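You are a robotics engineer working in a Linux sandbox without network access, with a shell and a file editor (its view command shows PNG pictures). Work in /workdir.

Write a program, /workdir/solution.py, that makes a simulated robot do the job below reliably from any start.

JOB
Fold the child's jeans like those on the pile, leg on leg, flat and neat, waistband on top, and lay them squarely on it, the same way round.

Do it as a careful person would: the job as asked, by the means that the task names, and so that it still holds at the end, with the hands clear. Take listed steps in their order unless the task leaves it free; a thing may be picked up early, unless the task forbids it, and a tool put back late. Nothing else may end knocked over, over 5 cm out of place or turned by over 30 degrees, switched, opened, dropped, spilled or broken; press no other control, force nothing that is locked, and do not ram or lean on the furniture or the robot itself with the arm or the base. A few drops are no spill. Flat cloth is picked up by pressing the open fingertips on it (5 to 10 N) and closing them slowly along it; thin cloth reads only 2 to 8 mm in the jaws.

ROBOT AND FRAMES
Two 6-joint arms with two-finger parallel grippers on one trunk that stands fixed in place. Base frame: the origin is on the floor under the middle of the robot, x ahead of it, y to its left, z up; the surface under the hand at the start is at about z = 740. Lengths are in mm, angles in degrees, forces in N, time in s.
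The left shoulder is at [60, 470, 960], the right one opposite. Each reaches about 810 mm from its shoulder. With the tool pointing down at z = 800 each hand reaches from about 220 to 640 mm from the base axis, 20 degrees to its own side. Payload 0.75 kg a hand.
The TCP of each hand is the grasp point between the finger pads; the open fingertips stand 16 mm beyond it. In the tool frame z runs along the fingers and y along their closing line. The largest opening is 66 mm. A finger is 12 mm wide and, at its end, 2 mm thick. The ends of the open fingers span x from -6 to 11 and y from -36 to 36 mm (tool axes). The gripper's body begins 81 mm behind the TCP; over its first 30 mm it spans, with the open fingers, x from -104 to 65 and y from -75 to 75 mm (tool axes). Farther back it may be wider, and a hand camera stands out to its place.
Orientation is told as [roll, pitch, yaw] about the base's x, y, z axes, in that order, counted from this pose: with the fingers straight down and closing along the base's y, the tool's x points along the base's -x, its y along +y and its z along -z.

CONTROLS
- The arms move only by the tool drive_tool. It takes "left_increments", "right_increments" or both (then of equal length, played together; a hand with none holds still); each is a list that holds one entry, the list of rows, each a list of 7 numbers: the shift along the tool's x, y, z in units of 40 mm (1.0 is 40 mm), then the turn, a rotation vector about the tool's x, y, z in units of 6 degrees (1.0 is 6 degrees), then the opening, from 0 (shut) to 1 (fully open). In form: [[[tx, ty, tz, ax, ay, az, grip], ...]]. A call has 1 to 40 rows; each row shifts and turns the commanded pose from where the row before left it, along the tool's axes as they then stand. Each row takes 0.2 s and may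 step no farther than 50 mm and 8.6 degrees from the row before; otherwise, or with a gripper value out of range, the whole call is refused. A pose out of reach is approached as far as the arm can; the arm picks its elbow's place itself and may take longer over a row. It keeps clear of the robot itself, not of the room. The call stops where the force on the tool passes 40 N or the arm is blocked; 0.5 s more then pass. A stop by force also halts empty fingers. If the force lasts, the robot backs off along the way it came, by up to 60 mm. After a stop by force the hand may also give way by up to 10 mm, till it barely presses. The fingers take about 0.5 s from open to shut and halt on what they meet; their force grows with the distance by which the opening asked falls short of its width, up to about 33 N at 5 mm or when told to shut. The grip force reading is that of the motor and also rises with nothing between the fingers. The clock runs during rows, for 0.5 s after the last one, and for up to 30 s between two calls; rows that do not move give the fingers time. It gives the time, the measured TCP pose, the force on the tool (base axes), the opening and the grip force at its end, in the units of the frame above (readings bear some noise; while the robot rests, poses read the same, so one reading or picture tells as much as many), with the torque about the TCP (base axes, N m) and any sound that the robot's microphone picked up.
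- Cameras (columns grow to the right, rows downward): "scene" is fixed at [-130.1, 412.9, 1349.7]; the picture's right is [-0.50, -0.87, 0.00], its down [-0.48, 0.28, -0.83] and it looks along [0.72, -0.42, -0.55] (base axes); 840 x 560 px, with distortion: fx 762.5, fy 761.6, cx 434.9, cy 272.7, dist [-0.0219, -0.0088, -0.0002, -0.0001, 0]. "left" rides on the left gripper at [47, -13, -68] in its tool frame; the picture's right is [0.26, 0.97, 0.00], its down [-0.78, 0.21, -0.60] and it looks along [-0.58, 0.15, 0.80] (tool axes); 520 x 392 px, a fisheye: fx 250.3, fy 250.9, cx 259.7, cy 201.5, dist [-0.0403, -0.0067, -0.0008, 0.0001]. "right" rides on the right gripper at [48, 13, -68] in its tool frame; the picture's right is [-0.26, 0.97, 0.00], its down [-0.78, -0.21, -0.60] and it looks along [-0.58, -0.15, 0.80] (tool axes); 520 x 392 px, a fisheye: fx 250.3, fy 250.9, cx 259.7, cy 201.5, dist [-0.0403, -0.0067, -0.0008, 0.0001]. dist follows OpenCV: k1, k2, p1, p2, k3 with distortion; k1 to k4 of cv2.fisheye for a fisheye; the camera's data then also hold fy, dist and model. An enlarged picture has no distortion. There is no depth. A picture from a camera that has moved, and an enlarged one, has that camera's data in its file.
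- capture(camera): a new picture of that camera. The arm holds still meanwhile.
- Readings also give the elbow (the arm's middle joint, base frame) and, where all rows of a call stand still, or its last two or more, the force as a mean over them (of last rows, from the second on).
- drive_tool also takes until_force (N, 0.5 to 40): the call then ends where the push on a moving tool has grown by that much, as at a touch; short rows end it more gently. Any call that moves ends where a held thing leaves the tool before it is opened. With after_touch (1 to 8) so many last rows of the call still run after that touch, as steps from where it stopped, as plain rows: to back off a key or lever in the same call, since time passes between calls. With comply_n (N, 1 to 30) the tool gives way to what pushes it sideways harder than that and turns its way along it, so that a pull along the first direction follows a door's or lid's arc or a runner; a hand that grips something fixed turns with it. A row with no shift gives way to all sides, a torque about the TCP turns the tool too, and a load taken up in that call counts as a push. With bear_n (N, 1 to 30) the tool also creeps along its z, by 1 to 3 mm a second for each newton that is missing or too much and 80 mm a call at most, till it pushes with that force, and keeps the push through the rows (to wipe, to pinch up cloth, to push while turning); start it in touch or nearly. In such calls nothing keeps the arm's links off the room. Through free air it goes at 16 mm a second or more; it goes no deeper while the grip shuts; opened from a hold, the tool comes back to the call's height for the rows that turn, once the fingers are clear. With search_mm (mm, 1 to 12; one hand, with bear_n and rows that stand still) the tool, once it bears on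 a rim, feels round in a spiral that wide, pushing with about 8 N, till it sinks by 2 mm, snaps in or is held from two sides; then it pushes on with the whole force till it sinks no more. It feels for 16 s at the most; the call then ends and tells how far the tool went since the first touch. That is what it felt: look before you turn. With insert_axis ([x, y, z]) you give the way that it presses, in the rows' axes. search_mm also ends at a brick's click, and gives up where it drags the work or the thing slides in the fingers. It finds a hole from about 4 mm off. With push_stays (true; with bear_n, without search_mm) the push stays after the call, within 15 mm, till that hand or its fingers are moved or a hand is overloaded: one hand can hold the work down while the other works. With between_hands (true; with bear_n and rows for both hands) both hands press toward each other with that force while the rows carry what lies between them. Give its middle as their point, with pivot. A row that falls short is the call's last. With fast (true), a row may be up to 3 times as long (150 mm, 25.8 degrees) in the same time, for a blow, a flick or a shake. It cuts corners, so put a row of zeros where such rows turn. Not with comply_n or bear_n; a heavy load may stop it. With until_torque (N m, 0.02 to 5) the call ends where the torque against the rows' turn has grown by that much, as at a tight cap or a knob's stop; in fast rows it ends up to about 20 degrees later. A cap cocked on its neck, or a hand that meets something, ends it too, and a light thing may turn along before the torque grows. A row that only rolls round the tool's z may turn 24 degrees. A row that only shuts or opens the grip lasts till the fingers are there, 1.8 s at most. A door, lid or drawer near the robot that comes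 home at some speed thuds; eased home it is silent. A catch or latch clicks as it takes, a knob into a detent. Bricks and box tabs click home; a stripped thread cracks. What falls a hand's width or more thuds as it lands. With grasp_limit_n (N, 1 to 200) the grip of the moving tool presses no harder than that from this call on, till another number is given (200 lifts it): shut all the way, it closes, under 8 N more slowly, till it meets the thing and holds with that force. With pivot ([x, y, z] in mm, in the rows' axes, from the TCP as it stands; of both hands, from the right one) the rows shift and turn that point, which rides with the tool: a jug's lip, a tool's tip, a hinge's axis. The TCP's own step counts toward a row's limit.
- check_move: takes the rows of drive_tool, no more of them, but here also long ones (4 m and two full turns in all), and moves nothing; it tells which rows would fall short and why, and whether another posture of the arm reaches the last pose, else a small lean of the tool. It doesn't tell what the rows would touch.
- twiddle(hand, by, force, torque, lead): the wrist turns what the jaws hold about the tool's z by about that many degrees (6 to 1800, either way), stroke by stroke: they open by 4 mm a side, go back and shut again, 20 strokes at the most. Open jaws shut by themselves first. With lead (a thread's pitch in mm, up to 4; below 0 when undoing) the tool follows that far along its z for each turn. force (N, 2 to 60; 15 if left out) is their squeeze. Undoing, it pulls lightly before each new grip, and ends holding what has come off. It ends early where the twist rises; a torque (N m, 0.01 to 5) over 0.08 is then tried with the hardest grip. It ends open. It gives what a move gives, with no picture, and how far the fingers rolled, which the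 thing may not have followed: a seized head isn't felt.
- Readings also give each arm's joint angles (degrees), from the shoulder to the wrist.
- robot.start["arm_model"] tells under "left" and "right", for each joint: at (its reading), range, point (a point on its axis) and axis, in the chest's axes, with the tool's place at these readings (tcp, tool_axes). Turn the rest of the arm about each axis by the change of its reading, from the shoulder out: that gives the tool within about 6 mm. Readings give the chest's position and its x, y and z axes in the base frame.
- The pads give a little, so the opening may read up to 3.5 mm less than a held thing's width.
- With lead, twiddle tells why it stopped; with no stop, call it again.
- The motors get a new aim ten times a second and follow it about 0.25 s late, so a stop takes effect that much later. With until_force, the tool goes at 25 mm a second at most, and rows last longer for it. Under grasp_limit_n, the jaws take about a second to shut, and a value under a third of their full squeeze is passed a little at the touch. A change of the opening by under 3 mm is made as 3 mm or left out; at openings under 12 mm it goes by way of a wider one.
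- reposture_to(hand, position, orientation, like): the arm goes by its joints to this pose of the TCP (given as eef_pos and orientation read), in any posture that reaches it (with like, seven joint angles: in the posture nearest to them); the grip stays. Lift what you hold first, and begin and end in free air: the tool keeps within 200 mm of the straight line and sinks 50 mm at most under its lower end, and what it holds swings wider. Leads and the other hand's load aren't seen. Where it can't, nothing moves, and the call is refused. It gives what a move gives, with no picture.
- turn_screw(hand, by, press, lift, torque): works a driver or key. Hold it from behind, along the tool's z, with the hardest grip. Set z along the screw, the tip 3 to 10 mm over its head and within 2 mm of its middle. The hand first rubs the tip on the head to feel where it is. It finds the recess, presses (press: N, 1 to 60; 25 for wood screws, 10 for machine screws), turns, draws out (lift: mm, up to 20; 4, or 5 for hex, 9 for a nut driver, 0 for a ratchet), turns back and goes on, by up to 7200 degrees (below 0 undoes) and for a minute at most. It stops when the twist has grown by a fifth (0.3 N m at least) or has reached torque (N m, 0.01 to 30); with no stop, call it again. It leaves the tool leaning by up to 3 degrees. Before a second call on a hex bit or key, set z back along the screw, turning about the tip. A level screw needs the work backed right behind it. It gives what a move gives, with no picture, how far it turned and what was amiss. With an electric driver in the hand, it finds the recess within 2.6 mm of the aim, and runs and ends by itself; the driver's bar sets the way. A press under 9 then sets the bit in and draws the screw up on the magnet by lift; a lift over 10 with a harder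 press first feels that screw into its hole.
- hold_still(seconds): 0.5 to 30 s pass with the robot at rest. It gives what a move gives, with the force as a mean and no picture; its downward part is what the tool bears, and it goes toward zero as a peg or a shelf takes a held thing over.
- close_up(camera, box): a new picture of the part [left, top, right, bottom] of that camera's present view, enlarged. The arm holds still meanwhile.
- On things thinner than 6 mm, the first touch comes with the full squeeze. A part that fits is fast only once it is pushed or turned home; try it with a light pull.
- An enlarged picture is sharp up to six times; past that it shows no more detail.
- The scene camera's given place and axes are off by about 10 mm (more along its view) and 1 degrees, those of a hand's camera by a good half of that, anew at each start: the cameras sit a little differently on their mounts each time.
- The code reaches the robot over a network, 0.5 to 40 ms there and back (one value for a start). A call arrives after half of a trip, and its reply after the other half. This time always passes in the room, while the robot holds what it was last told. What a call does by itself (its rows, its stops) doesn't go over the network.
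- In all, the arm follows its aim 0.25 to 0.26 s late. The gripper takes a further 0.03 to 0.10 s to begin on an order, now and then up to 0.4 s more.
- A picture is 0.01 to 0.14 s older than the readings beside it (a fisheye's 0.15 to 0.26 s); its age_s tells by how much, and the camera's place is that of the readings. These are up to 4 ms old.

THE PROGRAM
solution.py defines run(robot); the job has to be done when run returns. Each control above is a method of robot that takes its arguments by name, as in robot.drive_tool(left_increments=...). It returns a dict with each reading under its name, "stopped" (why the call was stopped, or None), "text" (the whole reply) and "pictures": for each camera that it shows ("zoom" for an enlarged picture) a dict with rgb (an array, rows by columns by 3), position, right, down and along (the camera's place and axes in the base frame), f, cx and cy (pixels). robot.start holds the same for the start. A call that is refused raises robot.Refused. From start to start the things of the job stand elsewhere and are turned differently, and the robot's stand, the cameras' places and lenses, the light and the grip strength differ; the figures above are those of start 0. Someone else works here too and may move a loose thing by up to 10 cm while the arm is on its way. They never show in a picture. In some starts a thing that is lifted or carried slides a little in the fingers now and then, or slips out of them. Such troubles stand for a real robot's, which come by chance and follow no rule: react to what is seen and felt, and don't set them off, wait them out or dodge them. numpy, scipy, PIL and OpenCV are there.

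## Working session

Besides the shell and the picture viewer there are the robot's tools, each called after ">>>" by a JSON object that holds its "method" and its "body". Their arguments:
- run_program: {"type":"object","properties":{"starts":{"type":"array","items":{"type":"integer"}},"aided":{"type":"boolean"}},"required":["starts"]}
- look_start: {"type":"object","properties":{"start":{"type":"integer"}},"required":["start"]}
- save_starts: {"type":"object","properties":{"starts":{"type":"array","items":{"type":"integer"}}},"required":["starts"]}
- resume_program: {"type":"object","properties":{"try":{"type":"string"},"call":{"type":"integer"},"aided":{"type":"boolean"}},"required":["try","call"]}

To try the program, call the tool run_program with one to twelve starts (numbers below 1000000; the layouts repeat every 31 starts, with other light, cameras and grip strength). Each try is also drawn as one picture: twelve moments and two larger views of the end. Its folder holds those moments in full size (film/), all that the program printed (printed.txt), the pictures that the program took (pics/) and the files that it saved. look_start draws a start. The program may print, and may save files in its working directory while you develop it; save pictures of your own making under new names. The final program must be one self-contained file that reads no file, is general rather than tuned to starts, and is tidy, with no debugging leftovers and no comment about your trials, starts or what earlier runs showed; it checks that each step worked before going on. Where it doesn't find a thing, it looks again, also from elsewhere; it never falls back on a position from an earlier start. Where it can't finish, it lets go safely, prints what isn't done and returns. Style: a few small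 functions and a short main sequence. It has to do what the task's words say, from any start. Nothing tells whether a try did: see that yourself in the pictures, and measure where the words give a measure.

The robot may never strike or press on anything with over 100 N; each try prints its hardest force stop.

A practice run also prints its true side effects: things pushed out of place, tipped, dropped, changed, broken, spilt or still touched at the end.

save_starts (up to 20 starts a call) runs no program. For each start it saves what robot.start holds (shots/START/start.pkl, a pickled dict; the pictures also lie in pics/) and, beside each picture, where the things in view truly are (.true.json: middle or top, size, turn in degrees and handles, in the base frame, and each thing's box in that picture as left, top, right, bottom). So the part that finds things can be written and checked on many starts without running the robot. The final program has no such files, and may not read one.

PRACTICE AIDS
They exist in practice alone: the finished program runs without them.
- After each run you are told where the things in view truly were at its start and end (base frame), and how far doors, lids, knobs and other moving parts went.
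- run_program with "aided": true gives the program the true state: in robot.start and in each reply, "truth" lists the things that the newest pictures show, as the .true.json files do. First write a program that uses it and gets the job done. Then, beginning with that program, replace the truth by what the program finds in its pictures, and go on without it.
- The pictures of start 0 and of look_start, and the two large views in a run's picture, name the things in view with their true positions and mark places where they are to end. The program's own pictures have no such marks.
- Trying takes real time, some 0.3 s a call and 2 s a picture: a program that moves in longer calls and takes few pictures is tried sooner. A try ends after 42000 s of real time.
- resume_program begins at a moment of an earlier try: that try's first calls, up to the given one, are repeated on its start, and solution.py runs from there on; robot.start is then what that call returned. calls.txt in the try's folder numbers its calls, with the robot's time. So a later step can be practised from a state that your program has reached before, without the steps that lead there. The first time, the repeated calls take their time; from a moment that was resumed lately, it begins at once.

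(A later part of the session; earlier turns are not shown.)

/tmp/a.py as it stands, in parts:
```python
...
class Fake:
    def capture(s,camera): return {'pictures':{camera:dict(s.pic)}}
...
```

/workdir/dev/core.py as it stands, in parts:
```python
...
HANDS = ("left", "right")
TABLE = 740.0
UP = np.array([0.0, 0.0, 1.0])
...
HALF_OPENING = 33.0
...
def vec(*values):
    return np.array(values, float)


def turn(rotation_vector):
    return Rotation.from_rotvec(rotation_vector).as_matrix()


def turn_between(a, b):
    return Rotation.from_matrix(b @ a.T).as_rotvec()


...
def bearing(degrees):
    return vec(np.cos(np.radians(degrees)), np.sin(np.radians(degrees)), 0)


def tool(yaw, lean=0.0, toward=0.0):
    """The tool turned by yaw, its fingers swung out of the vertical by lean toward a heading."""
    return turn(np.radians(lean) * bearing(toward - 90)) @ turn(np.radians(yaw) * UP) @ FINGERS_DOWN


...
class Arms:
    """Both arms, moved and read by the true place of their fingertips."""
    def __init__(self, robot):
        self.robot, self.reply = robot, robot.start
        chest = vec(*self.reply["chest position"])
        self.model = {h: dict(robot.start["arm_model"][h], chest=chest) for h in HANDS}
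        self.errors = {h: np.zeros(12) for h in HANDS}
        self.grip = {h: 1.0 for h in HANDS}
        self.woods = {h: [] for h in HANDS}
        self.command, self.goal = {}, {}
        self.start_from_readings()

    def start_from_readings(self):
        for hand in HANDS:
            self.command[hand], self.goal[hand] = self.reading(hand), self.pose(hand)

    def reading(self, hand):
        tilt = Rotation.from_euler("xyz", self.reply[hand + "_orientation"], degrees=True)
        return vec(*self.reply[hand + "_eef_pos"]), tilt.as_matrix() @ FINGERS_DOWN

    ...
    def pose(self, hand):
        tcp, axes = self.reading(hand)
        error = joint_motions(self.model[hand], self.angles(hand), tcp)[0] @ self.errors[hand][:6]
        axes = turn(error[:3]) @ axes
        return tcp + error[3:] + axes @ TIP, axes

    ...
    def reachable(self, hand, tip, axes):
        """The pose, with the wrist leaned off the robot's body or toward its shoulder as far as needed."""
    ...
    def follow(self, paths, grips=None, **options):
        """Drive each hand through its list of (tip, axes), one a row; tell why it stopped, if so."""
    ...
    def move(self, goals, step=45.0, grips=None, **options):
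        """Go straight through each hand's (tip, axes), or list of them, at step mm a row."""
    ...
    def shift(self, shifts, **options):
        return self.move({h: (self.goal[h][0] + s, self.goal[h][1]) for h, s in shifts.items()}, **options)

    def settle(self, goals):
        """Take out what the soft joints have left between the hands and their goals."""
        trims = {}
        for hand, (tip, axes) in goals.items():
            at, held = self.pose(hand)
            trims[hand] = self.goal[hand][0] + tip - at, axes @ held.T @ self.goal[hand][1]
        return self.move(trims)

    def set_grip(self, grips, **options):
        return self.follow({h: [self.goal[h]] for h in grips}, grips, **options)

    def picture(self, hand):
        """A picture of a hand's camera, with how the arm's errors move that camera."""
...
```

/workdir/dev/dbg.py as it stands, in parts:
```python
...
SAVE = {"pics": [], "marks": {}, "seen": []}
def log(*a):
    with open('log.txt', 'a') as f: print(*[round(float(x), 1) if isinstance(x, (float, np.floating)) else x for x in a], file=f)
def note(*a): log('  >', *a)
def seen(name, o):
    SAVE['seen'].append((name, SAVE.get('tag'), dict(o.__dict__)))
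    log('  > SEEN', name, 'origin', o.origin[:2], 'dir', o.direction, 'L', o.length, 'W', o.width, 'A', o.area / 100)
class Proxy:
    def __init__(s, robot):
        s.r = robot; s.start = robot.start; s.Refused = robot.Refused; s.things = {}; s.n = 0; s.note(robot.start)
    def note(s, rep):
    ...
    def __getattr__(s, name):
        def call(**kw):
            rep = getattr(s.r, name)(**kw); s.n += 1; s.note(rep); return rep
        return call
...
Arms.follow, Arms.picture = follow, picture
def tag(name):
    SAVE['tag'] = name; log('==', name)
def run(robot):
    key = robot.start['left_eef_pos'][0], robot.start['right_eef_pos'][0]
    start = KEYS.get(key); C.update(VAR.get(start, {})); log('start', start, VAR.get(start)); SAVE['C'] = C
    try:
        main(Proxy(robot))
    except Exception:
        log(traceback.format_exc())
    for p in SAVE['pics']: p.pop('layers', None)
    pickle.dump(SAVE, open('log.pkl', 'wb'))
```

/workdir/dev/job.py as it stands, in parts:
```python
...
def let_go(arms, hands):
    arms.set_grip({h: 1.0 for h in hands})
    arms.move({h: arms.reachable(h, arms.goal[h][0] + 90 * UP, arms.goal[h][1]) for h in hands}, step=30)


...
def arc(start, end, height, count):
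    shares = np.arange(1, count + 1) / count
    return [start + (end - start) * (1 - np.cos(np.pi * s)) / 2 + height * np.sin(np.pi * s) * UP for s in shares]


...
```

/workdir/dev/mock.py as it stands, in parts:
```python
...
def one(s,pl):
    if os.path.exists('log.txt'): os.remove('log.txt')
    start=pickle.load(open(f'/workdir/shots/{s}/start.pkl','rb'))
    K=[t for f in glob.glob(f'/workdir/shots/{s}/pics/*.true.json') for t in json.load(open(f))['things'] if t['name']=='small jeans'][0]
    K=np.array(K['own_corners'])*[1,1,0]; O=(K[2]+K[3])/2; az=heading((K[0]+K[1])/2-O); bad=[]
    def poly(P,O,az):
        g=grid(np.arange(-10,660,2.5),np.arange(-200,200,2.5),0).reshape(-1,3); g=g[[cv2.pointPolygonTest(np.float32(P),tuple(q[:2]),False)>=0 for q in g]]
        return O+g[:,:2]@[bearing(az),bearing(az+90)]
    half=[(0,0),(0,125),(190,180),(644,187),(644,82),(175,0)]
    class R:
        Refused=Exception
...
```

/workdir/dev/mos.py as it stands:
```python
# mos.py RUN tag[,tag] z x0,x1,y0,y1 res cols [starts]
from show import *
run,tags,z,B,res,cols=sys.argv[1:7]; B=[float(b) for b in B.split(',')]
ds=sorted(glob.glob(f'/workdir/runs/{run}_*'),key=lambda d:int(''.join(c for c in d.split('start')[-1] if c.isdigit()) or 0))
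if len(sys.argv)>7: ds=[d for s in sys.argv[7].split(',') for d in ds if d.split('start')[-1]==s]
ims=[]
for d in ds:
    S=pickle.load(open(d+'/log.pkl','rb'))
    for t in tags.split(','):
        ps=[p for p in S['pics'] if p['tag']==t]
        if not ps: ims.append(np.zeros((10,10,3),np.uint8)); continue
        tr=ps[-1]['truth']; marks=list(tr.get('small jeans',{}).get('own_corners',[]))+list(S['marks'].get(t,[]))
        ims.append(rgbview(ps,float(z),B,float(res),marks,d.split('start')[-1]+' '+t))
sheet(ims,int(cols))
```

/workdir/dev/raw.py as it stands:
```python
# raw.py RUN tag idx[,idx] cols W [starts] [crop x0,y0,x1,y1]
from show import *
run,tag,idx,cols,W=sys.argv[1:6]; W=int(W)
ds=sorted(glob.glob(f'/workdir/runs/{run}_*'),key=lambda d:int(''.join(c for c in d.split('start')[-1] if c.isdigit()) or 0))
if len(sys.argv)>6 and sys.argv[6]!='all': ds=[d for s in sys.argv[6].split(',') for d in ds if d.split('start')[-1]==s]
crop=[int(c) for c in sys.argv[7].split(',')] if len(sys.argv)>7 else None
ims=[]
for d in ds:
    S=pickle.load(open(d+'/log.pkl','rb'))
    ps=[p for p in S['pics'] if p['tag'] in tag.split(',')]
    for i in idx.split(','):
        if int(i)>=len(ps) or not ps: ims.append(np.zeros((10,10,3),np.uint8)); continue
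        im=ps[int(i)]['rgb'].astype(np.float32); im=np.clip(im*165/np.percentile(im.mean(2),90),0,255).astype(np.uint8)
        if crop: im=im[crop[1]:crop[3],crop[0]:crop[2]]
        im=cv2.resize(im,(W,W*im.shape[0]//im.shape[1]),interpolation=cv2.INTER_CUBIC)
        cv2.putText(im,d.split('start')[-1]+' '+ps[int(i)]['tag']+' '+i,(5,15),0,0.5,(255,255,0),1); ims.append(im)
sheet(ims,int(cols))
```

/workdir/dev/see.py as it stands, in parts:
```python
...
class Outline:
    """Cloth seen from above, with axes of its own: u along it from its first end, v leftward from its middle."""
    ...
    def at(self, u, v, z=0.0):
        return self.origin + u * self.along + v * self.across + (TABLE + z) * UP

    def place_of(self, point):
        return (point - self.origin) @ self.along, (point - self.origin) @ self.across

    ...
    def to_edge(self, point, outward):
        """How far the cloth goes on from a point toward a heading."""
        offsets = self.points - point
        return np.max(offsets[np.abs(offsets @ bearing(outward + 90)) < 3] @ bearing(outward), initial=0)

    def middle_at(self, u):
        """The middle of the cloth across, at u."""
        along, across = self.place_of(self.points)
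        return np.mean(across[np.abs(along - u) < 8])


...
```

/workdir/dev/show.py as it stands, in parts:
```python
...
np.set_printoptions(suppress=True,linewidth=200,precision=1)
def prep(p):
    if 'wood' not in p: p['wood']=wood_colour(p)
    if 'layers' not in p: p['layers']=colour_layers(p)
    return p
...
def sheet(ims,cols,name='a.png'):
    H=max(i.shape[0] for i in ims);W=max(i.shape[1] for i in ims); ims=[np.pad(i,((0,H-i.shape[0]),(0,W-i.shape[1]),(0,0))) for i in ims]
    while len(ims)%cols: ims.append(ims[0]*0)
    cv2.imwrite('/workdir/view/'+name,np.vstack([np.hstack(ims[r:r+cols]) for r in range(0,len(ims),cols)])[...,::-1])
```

```bash
cd /workdir; ls -d runs/01[1-4]*; cat dev/e9.py | head -20; grep -v truth runs/014*/log.txt | head -24 | cut -c1-150;  grep -v truth runs/012*/log.txt | head -16 | cut -c1-150; for s in 31 62 93 124 1 8 14 15; do sed -n '/== scoop/,/== carry/p' runs/016_start$s/log.txt | grep "^#" | sed -n 2,4p; done
```

```text
runs/011_start155
runs/012_start155
runs/013_start155
runs/014_start155

def main(robot):
    arms = resumed(robot)
    def see(left=True):
        if left: arms.picture('left')
        arms.picture('right')
    hd = 97; n = bearing(hd); E = vec(447, 23, TABLE)
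    T = lambda h, t: tool(h - 90, t, h)
    low = lambda d, z, t=57: (E + d * n + z * UP + 36 * (np.cos(np.radians(t)) * n + np.sin(np.radians(t)) * UP), T(hd, t))
    tag('scoop')
    arms.move({'right': [(vec(450, -30, 900), T(hd, 20)), low(-20, 15)], 'left': [(vec(330, 200, 950), tool(-70, 20, -70))] * 2}); arms.settle({'right': low(-20, 15)}); see()
    arms.shift({'right': -19 * UP}, step=10)
    arms.shift({'right': 75 * n}, step=10); see()
    arms.set_grip({'right': 0.0}, grasp_limit_n=25); see()
    tag('lift')
    G = arms.goal['right'][0]; pile = vec(421, -381, 792); a = bearing(0)
    arms.move({'right': [(G + 50 * UP - 20 * n, T(hd, 50)), (G + 140 * UP - 80 * n, T(hd, 30)), (vec(420, -120, 1000), T(130, 0))]}, step=25); see()
    near = pile - 114 * a
    arms.move({'right': [(near + 208 * UP, T(170, 0))], 'left': (vec(380, 60, 930), tool(-85, 30, -85))}, step=30); see()
    tag('lay')
== scoop
#1 t=77.5 r goal=[447, 23, 785] off=[1, 8, 22] ang=[ 1.4 -1.3  0.3] F=[-2, -1, 2] w=66.1 J=[72, 49, -21] 
#1 t=77.5 l goal=[330, 200, 950] off=[-2, 1, 6] ang=[-0.2 -0.3  0.2] F=[5, -4, 1] w=66.1 J=[12, 52, -29] 
#2 t=78.4 r goal=[446, 14, 763] off=[1, 10, 23] ang=[ 1.7 -1.5  0.4] F=[-1, 0, 2] w=66.1 J=[72, 49, -22] 
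#5 t=79.4 r goal=[446, 14, 744] off=[1, 9, 27] ang=[ 1.8 -0.8  0.3] F=[-7, -7, 8] w=65.5 J=[73, 49, -23] 
#6 t=81.6 r goal=[437, 89, 744] off=[13, -1, 27] ang=[ 1.7 -1.  -1. ] F=[-4, -11, 8] w=65.9 J=[67, 46, -9] 
#9 t=84.2 r goal=[437, 89, 744] off=[3, 5, 20] ang=[ 1.2 -1.2  0. ] F=[3, 0, 1] w=11.9 J=[67, 46, -9] {'grasp_limit_n': 25}
== lift
#12 t=88.1 r goal=[420, -120, 1000] off=[0, 1, -5] ang=[ 0.7  0.7 -0.6] F=[7, 6, 0] w=11.9 J=[-4, 96, 6] 
#15 t=90.8 r goal=[307, -381, 1000] off=[2, 1, 0] ang=[ 1.9 -0.3 -0.4] F=[5, 2, -2] w=11.9 J=[-3, 80, -59] 
#15 t=90.8 l goal=[380, 60, 930] off=[-2, 5, 15] ang=[-0.7 -1.1  0.3] F=[-4, 5, 0] w=66.1 J=[25, 48, -46] 
== lay
#18 t=93.0 r goal=[431, -381, 941] off=[-2, 1, 5] ang=[ 1.8 -1.  -0.1] F=[-8, 0, -4] w=11.9 J=[4, 97, -70] 
#21 t=95.0 r goal=[483, -381, 822] off=[2, 7, 11] ang=[ 2.  -1.8 -0.1] F=[-8, -1, 4] w=11.9 J=[10, 116, -72] 
#22 t=95.8 r goal=[481, -388, 811] off=[4, 11, 15] ang=[ 2.9 -1.5  0. ] F=[-8, 0, 8] w=11.9 J=[10, 119, -71] 
== release
#25 t=97.0 r goal=[481, -388, 821] off=[2, 10, 4] ang=[ 2.7 -0.6  0.2] F=[2, 2, 4] w=39.4 J=[9, 120, -71] 
#28 t=99.5 r goal=[551, -388, 911] off=[0, 2, -9] ang=[1.8 1.1 0. ] F=[10, 2, 0] w=40.0 J=[0, 94, -71] 
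== end
#31 t=102.5 r goal=[400, -385, 1030] off=[2, -1, -4] ang=[ 1.9 -0.1  0.3] F=[6, 0, 1] w=65.9 J=[2, 113, 12] 
#1 t=75.3 l goal=[400, 230, 980] off=[-1, 0, 1] ang=[-0.   0.3 -0. ] F=[8, -5, 2] w=66.1 J=[1, 101, 12] 
hd 27.986219829879772 edge [349.  108.5 740. ]
== scoop
8, -23.0]
left_wrist_force: [6.3, -5.0, 1.2]
left_moment: [0.01, 0.09, -0.02]
left_width: 66.1
left_gripper_force: 0.1
left_joint angles: [34.8, 23.6, 0.0, 70.7, 1.1, 100.7, 11.5]
left_elbow: [203.8, 370.0, 1211.0]
right_eef_pos: [347.8, 103.9, 864.2]
right_orientation: [56.6, -0.1, -61.9]
right_wrist_force: [-0.1, 1.2, 1.2]
right_moment: [0.08, 0.01, 0.13]
right_width: 66.1
right_gripper_force: 0.1
#89 t=107.7 r goal=[345, -19, 774] off=[4, 6, 12] ang=1 F=[2, 2, 2] w=65.6
#91 t=108.9 r goal=[344, -22, 745] off=[5, 6, 21] ang=2 F=[-10, -19, 24] w=64.6
#92 t=109.8 r goal=[351, 48, 745] off=[0, -60, 22] ang=2 F=[0, 1, 3] w=64.8
#89 t=104.9 r goal=[354, -9, 773] off=[2, 6, 11] ang=1 F=[1, 1, 1] w=65.5
#91 t=106.0 r goal=[354, -11, 745] off=[2, 6, 20] ang=1 F=[-8, -15, 20] w=64.7
#92 t=107.2 r goal=[360, 59, 745] off=[3, -54, 20] ang=2 F=[2, 1, 2] w=65.0
#89 t=105.5 r goal=[386, -22, 775] off=[1, 6, 11] ang=1 F=[2, 1, 1] w=66.0
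#91 t=106.7 r goal=[386, -23, 747] off=[1, 5, 21] ang=2 F=[-11, -16, 22] w=64.0
#92 t=108.4 r goal=[381, 47, 747] off=[19, -37, 22] ang=3 F=[1, 3, 2] w=65.0
#89 t=106.5 r goal=[358, -15, 778] off=[0, 4, 7] ang=1 F=[-2, -1, 3] w=65.6
#91 t=107.7 r goal=[358, -16, 751] off=[1, 4, 18] ang=1 F=[-13, -21, 24] w=64.5
#92 t=108.7 r goal=[363, 54, 751] off=[2, -60, 18] ang=2 F=[1, 3, 2] w=65.1
#90 t=105.4 r goal=[384, -31, 776] off=[-4, 1, 8] ang=0 F=[-5, -4, 2] w=66.0
#92 t=106.6 r goal=[386, -31, 750] off=[-2, 3, 20] ang=1 F=[-15, -19, 24] w=64.8
#93 t=107.7 r goal=[387, 39, 750] off=[3, -61, 20] ang=1 F=[1, 3, 1] w=65.4
#89 t=104.4 r goal=[360, 66, 770] off=[-1, 5, 17] ang=1 F=[-5, -4, 5] w=65.5
#91 t=105.6 r goal=[360, 64, 741] off=[6, 13, 42] ang=4 F=[-6, -10, 21] w=64.0
#92 t=107.7 r goal=[362, 134, 741] off=[14, 7, 42] ang=4 F=[-3, -10, 18] w=64.4
#89 t=105.6 r goal=[399, -34, 779] off=[-5, 2, 6] ang=1 F=[-4, -2, 3] w=66.0
#91 t=106.8 r goal=[402, -35, 752] off=[-2, 4, 19] ang=2 F=[-16, -20, 25] w=64.5
#92 t=107.6 r goal=[403, 35, 752] off=[2, -61, 19] ang=2 F=[-1, -4, 9] w=65.0
#89 t=106.8 r goal=[384, -20, 780] off=[0, 5, 6] ang=1 F=[-2, -1, 2] w=65.9
#91 t=108.0 r goal=[384, -22, 751] off=[2, 7, 20] ang=2 F=[-11, -14, 22] w=64.6
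#92 t=109.3 r goal=[390, 47, 751] off=[5, -51, 20] ang=2 F=[0, 2, 3] w=65.3
```

```bash
cd /workdir/dev
cat > res.py <<'E'
# res.py RUN tag [starts] -> dev/state.py : calibration + outlines at the last picture with that tag (or SAVE['states'][tag]), for resumed tries
import sys,pickle,glob,base64,zlib,numpy as np
run,tag=sys.argv[1:3]; out=[]
for s in sys.argv[3].split(','):
    S=pickle.load(open(f'/workdir/runs/{run}_start{s}/log.pkl','rb'))
    ps=[p for p in S['pics'] if p['tag']==tag]
    st=dict(start=int(s),arm_model=S.get('arm_model') or pickle.load(open(f'/workdir/shots/{s}/start.pkl','rb'))['arm_model'],errors=S['errors'])
    st['woods']={h:[tuple(map(float,p['wood'])) for p in S['pics'] if p['hand']==h][-1:]*9 for h in('left','right')}
    if 'states' in S and tag in S['states']: st.update(S['states'][tag]); print(s,'call',st['call'])
    else: st['tcp']={p['hand']:p['tool'][0] for p in ps}; st['seen']={n:o for n,t,o in S['seen'][::-1]}
    st['seen']={n:dict(o,points=np.round(o['points']*10).astype(np.int16)) for n,o in st['seen'].items()}
    out.append(st)
def plain(x):
    if isinstance(x,np.ndarray): return ('A',str(x.dtype),x.shape,x.tobytes())
    if isinstance(x,np.generic): return x.item()
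    if isinstance(x,dict): return {k:plain(v) for k,v in x.items()}
    if isinstance(x,(list,tuple)): return type(x)(plain(v) for v in x)
    return x
open('/workdir/dev/state.py','w').write('\nimport base64, zlib\nSTATES = pickle.loads(zlib.decompress(base64.b64decode('+repr(base64.b64encode(zlib.compress(pickle.dumps(plain(out),4),9)))+''')))
def unplain(x):
    if isinstance(x, tuple) and len(x) == 4 and x[0] == 'A': return np.frombuffer(x[3], x[1]).reshape(x[2]).copy()
    if isinstance(x, dict): return {k: unplain(v) for k, v in x.items()}
    if isinstance(x, (list, tuple)): return type(x)(unplain(v) for v in x)
    return x
def resumed(robot):
    st = min(unplain(STATES), key=lambda s: sum(np.linalg.norm(t - robot.start[h + '_eef_pos']) for h, t in s['tcp'].items()))
    C.update(VAR.get(st['start'], {})); log('resumed', st['start'], VAR.get(st['start']))
    robot.start = dict(robot.start, arm_model=st['arm_model']); arms = Arms(robot)
    arms.errors, arms.woods = st['errors'], st['woods']; arms.start_from_readings()
    for k in ('command', 'goal', 'grip'):
        if k in st: setattr(arms, k, st[k])
    things = {}
    for n, o in st['seen'].items():
        things[n] = Outline.__new__(Outline); things[n].__dict__.update(o, points=o['points'] / 10.0); seen(n, things[n])
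    return arms, things
''')
E
python3 res.py 016 strip 93,0,31,62,124; ls -la state.py
cat > build.sh <<'E'
#!/bin/bash
# build.sh eN [state] -> solution.py
cd /workdir; python3 - > dev/keys.py <<'P'
import glob,pickle
K={}
for f in glob.glob('shots/*/start.pkl'):
    s=pickle.load(open(f,'rb')); K[(s['left_eef_pos'][0],s['right_eef_pos'][0])]=int(f.split('/')[1])
print('\nKEYS =',K)
P
cat dev/core.py dev/see.py dev/job.py dev/dbg.py dev/keys.py ${2:+dev/state.py} dev/$1.py > solution.py; python3 -c "import solution" && echo built; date
E
python3 - <<'E'
s=open('dbg.py').read()
s=s.replace('''def tag(name):
    SAVE['tag'] = name; log('==', name)''','''_init = Arms.__init__
def init(self, robot):
    _init(self, robot); ARMS.append(self); SAVE['arm_model'] = robot.start['arm_model']
Arms.__init__, ARMS = init, []
def tag(name):
    SAVE['tag'] = name; log('==', name)
    if ARMS:
        a = ARMS[-1]
        SAVE.setdefault('states', {})[name] = dict(call=a.robot.last_drive, command=dict(a.command), goal=dict(a.goal), grip=dict(a.grip), tcp={h: a.reading(h)[0] for h in HANDS}, seen={n: o for n, t, o in SAVE['seen']})
def scene(arms, box=None):
    rep = arms.robot.close_up(camera='scene', box=box) if box else arms.robot.capture(camera='scene')
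    SAVE.setdefault('scenes', []).append((SAVE.get('tag'), cv2.imencode('.jpg', next(iter(rep['pictures'].values()))['rgb'])[1]))''')
s=s.replace("s.n = 0; s.note","s.n = 0; s.last_drive = 0; s.note").replace("s.n += 1; s.note(rep); return rep","s.n += 1; s.note(rep); s.last_drive = s.n if name == 'drive_tool' else s.last_drive; return rep")
s=s.replace("    for p in SAVE['pics']: p.pop('layers', None)\n","    for p in SAVE['pics']: p.pop('layers', None); p['jpg'] = cv2.imencode('.jpg', p.pop('rgb'), [1, 96])[1]\n")
open('dbg.py','w').write(s)
s=open('show.py').read()
s=s.replace("def prep(p):\n","""def load(d):
    S=pickle.load(open(d+'/log.pkl','rb'))
    for p in S['pics']:
        if 'jpg' in p: p['rgb']=cv2.imdecode(p.pop('jpg'),1)
    return S
def prep(p):
""")
open('show.py','w').write(s)
for f in ('mos.py','raw.py'):
    s=open(f).read().replace("pickle.load(open(d+'/log.pkl','rb'))","load(d)"); open(f,'w').write(s)
E
cat > e12.py <<'E'

C = dict(mode='scoop', lean=50, before=10, advance=48, tilt=(8, 8), depth=38, squeeze=33, H3=135, z3=35, force=6)
VAR = {}
def touch_down(arms, hands, force):
    lowest = {h: arms.pose(h)[0][2] - HALF_OPENING * abs(arms.pose(h)[1][2, 1]) for h in hands}
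    arms.shift({h: (TABLE + 6 - lowest[h]) * UP for h in hands}, step=10)
    for _ in range(8):
        light = {h: -2.5 * UP for h in hands if arms.reply[h + "_wrist_force"][2] < force}
        if not light:
            return
        arms.shift(light)

def trial(arms, strip):
    hand, d = 'left', strip.direction
    inside = strip.at(60, strip.middle_at(25)); edge = inside - strip.to_edge(inside, d + 180) * strip.along
    T = lambda t: tool(d + 90, t, d)
    up = lambda t: bearing(d) * np.cos(np.radians(t)) + UP * np.sin(np.radians(t))
    tag('grip')
    if C['mode'] == 'scoop':
        t = C['lean']; ready = edge - C['before'] * strip.along + 33 * up(t) + 18 * UP, T(t)
        arms.move({hand: [(ready[0] + 60 * UP, T(t - 15)), ready], 'right': [(vec(400, 120, 900), tool(60, 25, 70))] * 2}); arms.settle({hand: ready}); arms.picture(hand)
        touch_down(arms, [hand], C['force'])
        arms.shift({hand: (C['advance'] + 8) * strip.along}, step=8); arms.picture(hand); scene(arms, BOX)
        arms.set_grip({hand: 0.0}, grasp_limit_n=C['squeeze'])
    else:
        t0, t1 = C['tilt']; spot = edge + C['depth'] * strip.along
        ready = spot - 33 * up(t0) + (32 + 66 * up(t0)[2]) * UP, T(t0)
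        arms.move({hand: [(ready[0] + 60 * UP, T(t0)), ready], 'right': [(vec(400, 120, 900), tool(60, 25, 70))] * 2}); arms.settle({hand: ready}); arms.picture(hand)
        touch_down(arms, [hand], C['force']); arms.picture(hand); scene(arms, BOX)
        tip = arms.goal[hand][0]; path = []
        for s in np.arange(1, 12) / 11:
            t = t0 + (t1 - t0) * s ** 2; half = 33 * (1 - s) + 2 * s
            path.append((tip + (10 + 33 - half) * strip.along + (half * up(t)[2] - 33 * up(t0)[2]) * UP, T(t)))
        arms.follow({hand: path}, {hand: 0.0}, grasp_limit_n=C['squeeze'])
        arms.follow({hand: [arms.goal[hand]] * 2})
    arms.picture(hand); scene(arms, BOX)
    tag('fold3')
    u, v = strip.place_of(arms.pose(hand)[0]); note('held', u, v)
    start, axes = arms.goal[hand]; spin = turn_between(axes, T(0))
    points = arc(start, strip.at(470 - u, v, C['z3']), C['H3'], 18)
    path = [arms.reachable(hand, p, turn(spin * min(1, (i + 1) / 9)) @ axes) for i, p in enumerate(points)]
    arms.follow({hand: path[:7], 'right': [(vec(400, 120 - 45 * i, 900 + 10 * i), tool(60, 25, 70)) for i in range(1, 8)]}); scene(arms)
    arms.follow({hand: path[7:]}); arms.settle({hand: path[-1]}); arms.picture(hand); scene(arms)
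    let_go(arms, [hand])
    tag('packet'); arms.move({hand: (vec(330, 130, 1010), tool(-20, -20, -20))}); arms.picture(hand); scene(arms)

BOX = [400, 180, 680, 367]
def main(robot):
    arms, things = resumed(robot)
    trial(arms, things['strip'])
E
./build.sh e12 s
cat > sc.py <<'E'
# sc.py RUNDIR[,RUNDIR] cols W : scene shots and hand pictures of tries, in order
from show import *
ims=[]; W=int(sys.argv[3])
for d in sys.argv[1].split(','):
    S=load(glob.glob('/workdir/runs/'+d+'*')[0])
    keep=sys.argv[4].split(',') if len(sys.argv)>4 else None
    for t,im in [(t,cv2.imdecode(j,1)) for t,j in S.get('scenes',[])]+[(p['tag'],p['rgb']) for p in S['pics']]:
        if keep and t not in keep: continue
        im=np.clip(im*(175/np.percentile(im.mean(2),90)),0,255).astype(np.uint8); im=cv2.resize(im,(W,W*im.shape[0]//im.shape[1]),interpolation=cv2.INTER_AREA)
        cv2.putText(im,d+' '+t,(5,15),0,0.5,(255,255,0),1); ims.append(im)
sheet(ims,int(sys.argv[2]))
E
python3 - <<'E'
import pickle,numpy as np
s=pickle.load(open('/workdir/shots/93/start.pkl','rb'))['pictures']['scene']
for q in ([380,440,760],[330,380,745],[450,500,745],[380,440,850]):
    d=np.array(q)-s['position']; print(s['cx']+s['f']*d@s['right']/(d@s['along']), s['cy']+s['f']*d@s['down']/(d@s['along']))
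print(s['position'])
E
```

```text
-rw-r--r-- 1 agent agent 1302227 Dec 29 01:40 state.py
built
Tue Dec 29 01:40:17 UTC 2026
631.8111945622995 263.1801091909001
567.0071662367366 280.33464009911955
706.8493644468216 272.7954907950995
644.5940635756194 198.32835847532772
[ 665.9 -261.3 1301.2]
```

```bash
cd /workdir/dev; sed -i "s/for n,o in st\['seen'\].items()}/for n,o in st['seen'].items() if n in (sys.argv[4].split(',') if len(sys.argv)>4 else st['seen'])}/" res.py; python3 res.py 016 strip 93 strip,pile; sed -i 's/^BOX = .*/BOX = [490, 170, 770, 357]/' e12.py; ./build.sh e12 s; ls -la ../solution.py
```

```text
built
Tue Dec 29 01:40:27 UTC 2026
-rw-r--r-- 1 agent agent 105809 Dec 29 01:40 ../solution.py
```

>>> {"method": "resume_program", "body": {"try": "016_start93", "call": 43, "aided": true}}

```text
start 93: the program ran to its end; ended at 66 s after 23 calls; force stops 1, the hardest at 40 N; side effects: none; picture: runs/017_start93/film.png
truly, at the start (base frame, mm): small jeans middle [449.0, 107.0, 744.0], its own corners (two of the hem, then the upper outer ends) [[270.0, -217.0, 749.0], [645.0, -207.0, 749.0], [568.0, 435.0, 748.0], [317.0, 428.0, 751.0]], the middle of its top edge [441.0, 432.0, 742.0], 100% lying open; pitcher middle [753.0, 510.0, 825.0], turned -99.0 degrees; folded jeans middle [424.0, -385.0, 779.0], turned -90.0 degrees; folded jeans middle [421.0, -388.0, 753.0], turned -93.0 degrees
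truly, at the end (base frame, mm): small jeans middle [344.0, 23.0, 751.0], its own corners (two of the hem, then the upper outer ends) [[267.0, -215.0, 748.0], [287.0, -199.0, 763.0], [307.0, -30.0, 755.0], [323.0, -25.0, 776.0]], the middle of its top edge [432.0, -35.0, 760.0], 34% lying open; folded jeans middle [424.0, -385.0, 779.0], turned -90.0 degrees; folded jeans middle [421.0, -388.0, 753.0], turned -93.0 degrees
```

```bash
cd /workdir/dev; cut -c1-170 ../runs/017_start93/log.txt; python3 sc.py 017 4 430
```

```text
start None None
      truth own [[267, -215, 749], [288, -199, 763], [309, 414, 767], [326, 429, 748]] box [[437, 431], [326, 429], [267, -215], [376, -214]] top 773.0 neck [434.0, 430.0
      truth pile [424.0, -385.0, 779.0] -90.0
resumed 93 None
  > SEEN pile origin [ 310.  -382.6] dir 0.1 L 227.5 W 170.1 A 371.2
  > SEEN strip origin [356.1 435.4] dir -90.4 L 645.9 W 163.3 A 852.2
== grip
#1 t=49.2 l goal=[374, 419, 783] off=[0, -2, 66] ang=15 F=[1, 0, 2] w=66.0
#1 t=49.2 r goal=[400, 120, 900] off=[-3, -9, 6] ang=1 F=[0, -1, 1] w=66.0
   !! right hand out of reach, approached as far as the arm can: row 6 (row 6: the arm is stretched; short by 6.0 mm and 1.0 degrees)
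#2 t=50.2 l goal=[374, 419, 783] off=[-3, 0, -1] ang=0 F=[-5, -2, 2] w=66.0
#4 t=51.2 l goal=[374, 419, 773] off=[-4, -1, -2] ang=1 F=[-4, -1, 4] w=66.0
#5 t=51.9 l goal=[374, 419, 770] off=[-4, -1, -2] ang=1 F=[-4, -1, 4] w=66.0
#6 t=52.7 l goal=[374, 419, 768] off=[-4, -1, 0] ang=1 F=[-5, 2, 9] w=65.3
      truth own [[267, -215, 748], [288, -199, 763], [309, 414, 766], [329, 429, 746]] box [[435, 430], [309, 414], [267, -215], [376, -214]] top 772.0 neck [434.0, 430.0
#7 t=54.2 l goal=[373, 363, 768] off=[4, 39, 0] ang=1 F=[-2, -2, 1] w=65.5
   !! stopped in row 6 (left hand): the force on the tool passed its limit at 40 N (the readings are from after the stop); the commanded pose is now the measured one
      truth own [[267, -215, 748], [287, -199, 763], [308, 412, 771], [334, 426, 755]] box [[430, 429], [308, 412], [267, -215], [376, -214]] top 780.0 neck [430.0, 428.0
#10 t=55.5 l goal=[377, 402, 767] off=[0, 2, 0] ang=0 F=[-2, -1, 0] w=4.2
== fold3
  > held 31.9 20.9
      truth own [[267, -215, 748], [287, -199, 763], [306, 284, 902], [339, 313, 897]] box [[399, 345], [361, 349], [267, -215], [376, -214]] top 915.0 neck [410.0, 314.0
#13 t=57.8 l goal=[376, 269, 897] off=[0, 7, -2] ang=1 F=[-5, 3, -1] w=4.1
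#13 t=57.8 r goal=[400, -195, 970] off=[0, 1, -15] ang=1 F=[4, 3, 0] w=66.0
      truth own [[267, -215, 748], [287, -199, 763], [306, -13, 781], [328, -1, 794]] box [[376, -214], [428, 193], [268, 196], [267, -215]] top 809.0 neck [424.0, -1.0, 
#15 t=60.6 l goal=[374, -3, 775] off=[2, 9, -2] ang=1 F=[-5, 9, 1] w=4.1
      truth own [[267, -215, 748], [287, -199, 763], [306, -18, 781], [328, -7, 795]] box [[376, -214], [429, 189], [269, 192], [267, -215]] top 809.0 neck [425.0, -7.0, 
#16 t=61.4 l goal=[372, -12, 777] off=[5, 9, -5] ang=2 F=[-7, 11, 1] w=4.1
      truth own [[267, -215, 748], [287, -199, 763], [306, -26, 768], [335, 10, 806]] box [[376, -214], [429, 190], [269, 193], [267, -215]] top 810.0 neck [408.0, 6.0, 8
#19 t=62.6 l goal=[372, -12, 777] off=[4, 7, -4] ang=1 F=[-2, 3, 1] w=65.8
      truth own [[267, -215, 748], [287, -199, 763], [307, -30, 756], [323, -24, 777]] box [[376, -214], [429, 190], [269, 192], [267, -215]] top 792.0 neck [430.0, -34.0
#20 t=64.0 l goal=[372, -12, 867] off=[0, 11, -31] ang=3 F=[0, 0, -3] w=65.9
== packet
#21 t=65.5 l goal=[330, 130, 1010] off=[3, -4, -16] ang=2 F=[7, -7, 1] w=65.9
```

View /workdir/view/a.png

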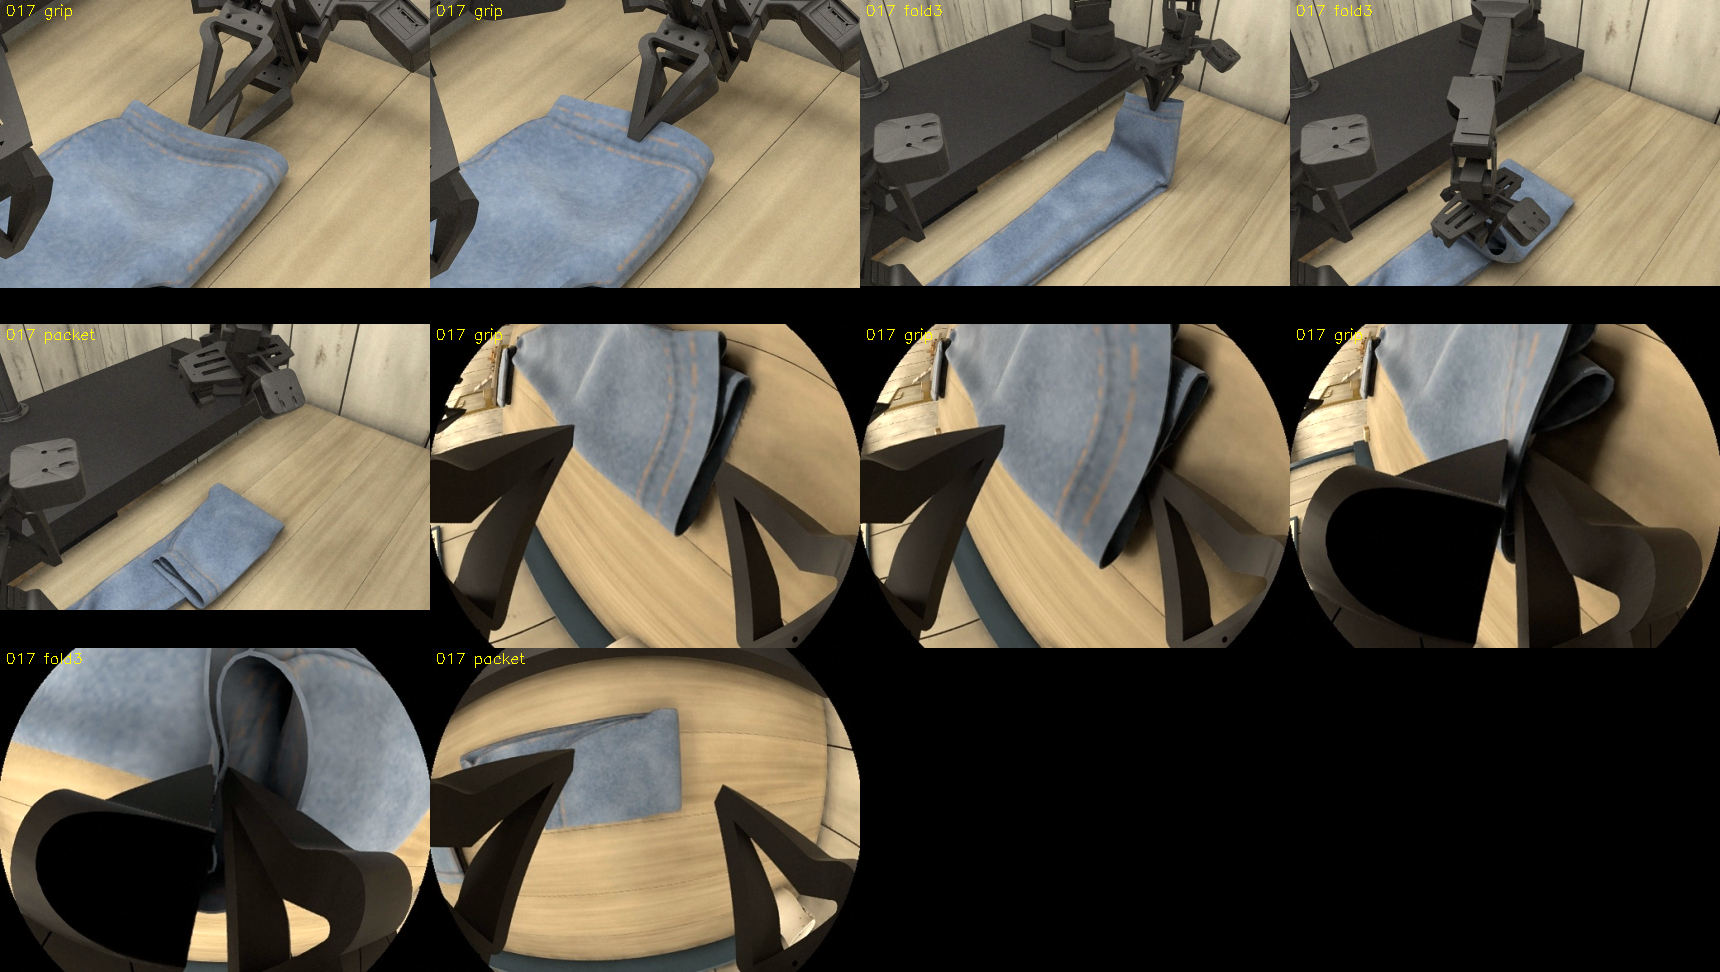

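```bash
cd /workdir; for s in 14 15 1 8; do echo "--- $s"; sed -n '/== pinch1/,/== strip/p' runs/016_start$s/log.txt | grep -v " l goal" | cut -c1-120; done; cd dev; python3 raw.py 016 pinch1,fold1 1,3,5 6 290 14,15,1,8,93,124
```

```text
--- 14
== pinch1
#25 t=26.6 r goal=[709, -174, 772] off=[-3, 2, 1] ang=1 F=[-6, -2, 2] w=66.0
#26 t=27.4 r goal=[712, -176, 771] off=[-4, 4, 1] ang=1 F=[-10, -4, 3] w=66.0
  > left edge miss 0.5 depth 22.4
  > right edge miss 0.5 depth 30.8
      truth own [[341, -203, 749], [719, -173, 749], [611, 462, 748], [360, 444, 751]] box [[719, -173], [611, 462], [36
#29 t=28.5 r goal=[713, -178, 735] off=[0, 8, 14] ang=2 F=[-10, -3, 8] w=66.0
      truth own [[339, -201, 749], [705, -151, 752], [617, 454, 747], [366, 445, 751]] box [[717, -142], [617, 454], [36
#30 t=31.3 r goal=[688, -141, 735] off=[10, -3, 14] ang=2 F=[10, 1, 9] w=1.8
#31 t=32.2 r goal=[688, -141, 735] off=[10, -3, 14] ang=2 F=[11, 1, 8] w=1.8
== fold1
  > left held 89.8 129.9 slant 18
  > right held 613.1 169.4 slant -60
      truth own [[331, -201, 749], [353, -161, 761], [356, 430, 777], [369, 444, 749]] box [[438, -197], [478, 449], [35
#34 t=38.0 r goal=[357, -171, 760] off=[-1, 2, -3] ang=1 F=[6, 6, 0] w=1.8
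      truth own [[330, -201, 749], [353, -161, 762], [353, 431, 770], [369, 444, 748]] box [[438, -197], [479, 449], [35
#35 t=38.8 r goal=[358, -173, 763] off=[-2, 3, -5] ang=1 F=[5, 7, -1] w=1.8
      truth own [[329, -201, 748], [365, -133, 759], [345, 433, 759], [369, 444, 748]] box [[477, 448], [345, 433], [329
#38 t=40.0 r goal=[358, -173, 763] off=[-3, 0, -6] ang=1 F=[3, 4, -2] w=65.8
      truth own [[330, -201, 749], [364, -149, 776], [345, 433, 759], [369, 444, 748]] box [[477, 448], [345, 433], [330
#39 t=41.3 r goal=[358, -173, 853] off=[-5, -1, -12] ang=2 F=[0, 0, -3] w=65.8
== strip
--- 15
== pinch1
#25 t=26.2 r goal=[716, -233, 772] off=[-1, 3, 2] ang=1 F=[-6, -1, 2] w=65.9
#26 t=27.0 r goal=[717, -237, 770] off=[-1, 6, 2] ang=1 F=[-2, 0, 2] w=65.9
  > left edge miss 1.5 depth 28.3
  > right edge miss 4.5 depth 32.0
      truth own [[331, -201, 749], [705, -244, 749], [723, 401, 748], [473, 430, 751]] box [[723, 401], [473, 430], [331
      truth pile [557.0, -367.0, 776.0] -100.0
#29 t=28.4 r goal=[720, -243, 734] off=[1, 12, 16] ang=2 F=[-12, -1, 14] w=65.9
      truth own [[330, -198, 749], [689, -224, 748], [726, 385, 745], [479, 431, 751]] box [[726, 385], [479, 431], [330
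      truth pile [557.0, -367.0, 779.0] -100.0
#30 t=31.2 r goal=[691, -208, 734] off=[11, -2, 13] ang=2 F=[12, 0, 9] w=2.2
#31 t=32.1 r goal=[691, -208, 734] off=[11, -2, 13] ang=2 F=[11, 0, 9] w=2.2
== fold1
  > left held 89.9 135.1 slant 53
  > right held 618.0 172.2 slant -45
      truth own [[320, -196, 749], [355, -179, 761], [496, 377, 804], [480, 430, 751]] box [[588, 415], [480, 430], [320
#34 t=37.8 r goal=[357, -171, 760] off=[1, 2, -5] ang=0 F=[6, 5, 0] w=2.2
      truth own [[319, -196, 748], [353, -181, 763], [485, 380, 801], [480, 430, 751]] box [[587, 414], [480, 430], [319
#35 t=38.7 r goal=[356, -172, 765] off=[-1, 2, -9] ang=1 F=[4, 6, -3] w=2.2
      truth own [[319, -196, 748], [341, -194, 768], [456, 419, 767], [480, 430, 748]] box [[588, 414], [456, 419], [319
#38 t=39.9 r goal=[356, -172, 765] off=[-3, -1, -10] ang=1 F=[4, 5, -3] w=65.9
#39 t=41.4 r goal=[356, -172, 855] off=[-4, -2, -13] ang=2 F=[-1, 0, -4] w=65.9
== strip
--- 1
== pinch1
#25 t=26.6 r goal=[653, -218, 772] off=[4, 2, 9] ang=1 F=[2, 1, 2] w=66.0
#26 t=27.3 r goal=[650, -221, 763] off=[3, 3, 6] ang=1 F=[1, 1, 2] w=66.0
  > left edge miss -0.5 depth 24.0
  > right edge miss -1.5 depth 32.0
#29 t=28.7 r goal=[649, -220, 730] off=[5, 4, 15] ang=1 F=[-1, -1, 7] w=66.0
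#30 t=29.4 r goal=[649, -220, 724] off=[6, 5, 21] ang=2 F=[-6, -3, 12] w=66.0
      truth own [[273, -205, 749], [631, -193, 747], [617, 419, 746], [366, 435, 751]] box [[617, 419], [366, 435], [273
#31 t=32.2 r goal=[618, -187, 724] off=[16, -1, 21] ang=3 F=[12, 1, 13] w=2.9
#32 t=33.1 r goal=[618, -187, 724] off=[16, -1, 21] ang=3 F=[12, 0, 13] w=2.9
== fold1
  > left held 89.6 130.8 slant 18
  > right held 621.0 164.7 slant -45
      truth own [[272, -204, 749], [300, -181, 757], [365, 426, 782], [366, 435, 749]] box [[483, 431], [366, 435], [272
#35 t=38.4 r goal=[303, -181, 760] off=[2, -1, -5] ang=1 F=[5, 5, -2] w=2.7
      truth own [[272, -204, 749], [298, -181, 761], [362, 426, 778], [365, 435, 748]] box [[482, 431], [365, 435], [272
#36 t=39.1 r goal=[302, -180, 765] off=[1, -1, -6] ang=1 F=[4, 5, -3] w=2.7
      truth own [[272, -204, 749], [295, -189, 759], [357, 428, 770], [365, 435, 748]] box [[481, 431], [365, 435], [272
#39 t=40.3 r goal=[302, -180, 765] off=[0, -2, -6] ang=1 F=[2, 3, -4] w=65.5
#40 t=41.6 r goal=[302, -180, 855] off=[-3, -5, -10] ang=1 F=[0, 0, -4] w=65.5
== strip
--- 8
== pinch1
#25 t=26.4 r goal=[628, -133, 772] off=[-3, 3, 3] ang=1 F=[-8, -4, 2] w=65.9
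#26 t=27.1 r goal=[631, -136, 769] off=[-1, 6, 5] ang=1 F=[1, 1, 2] w=65.9
  > left edge miss -0.5 depth 24.2
  > right edge miss -0.5 depth 32.0
#29 t=28.4 r goal=[629, -138, 731] off=[3, 7, 15] ang=1 F=[3, 2, 7] w=65.9
      truth own [[252, -161, 749], [604, -99, 749], [493, 511, 746], [242, 486, 751]] box [[595, -115], [493, 511], [242
#30 t=31.2 r goal=[594, -110, 731] off=[11, 0, 15] ang=2 F=[12, 4, 10] w=3.1
#31 t=32.1 r goal=[594, -110, 731] off=[11, 0, 15] ang=2 F=[13, 4, 10] w=3.1
== fold1
  > left held 90.2 131.9 slant 18
  > right held 624.3 170.8 slant -45
      truth own [[250, -160, 748], [268, -141, 760], [233, 472, 772], [242, 486, 748]] box [[357, -149], [353, 499], [24
#34 t=37.1 r goal=[267, -148, 760] off=[0, 1, -4] ang=0 F=[4, 7, -2] w=2.7
      truth own [[249, -161, 748], [267, -142, 763], [233, 473, 771], [242, 486, 748]] box [[357, -149], [354, 499], [24
#35 t=37.9 r goal=[267, -149, 764] off=[0, 1, -4] ang=1 F=[3, 7, -2] w=2.7
      truth own [[249, -161, 748], [267, -152, 762], [226, 472, 766], [242, 485, 748]] box [[358, -149], [353, 497], [22
#38 t=39.0 r goal=[267, -149, 764] off=[0, 0, -4] ang=0 F=[2, 4, -3] w=65.9
#39 t=40.4 r goal=[267, -149, 854] off=[-3, -5, -9] ang=1 F=[0, -1, -3] w=65.9
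== strip
```

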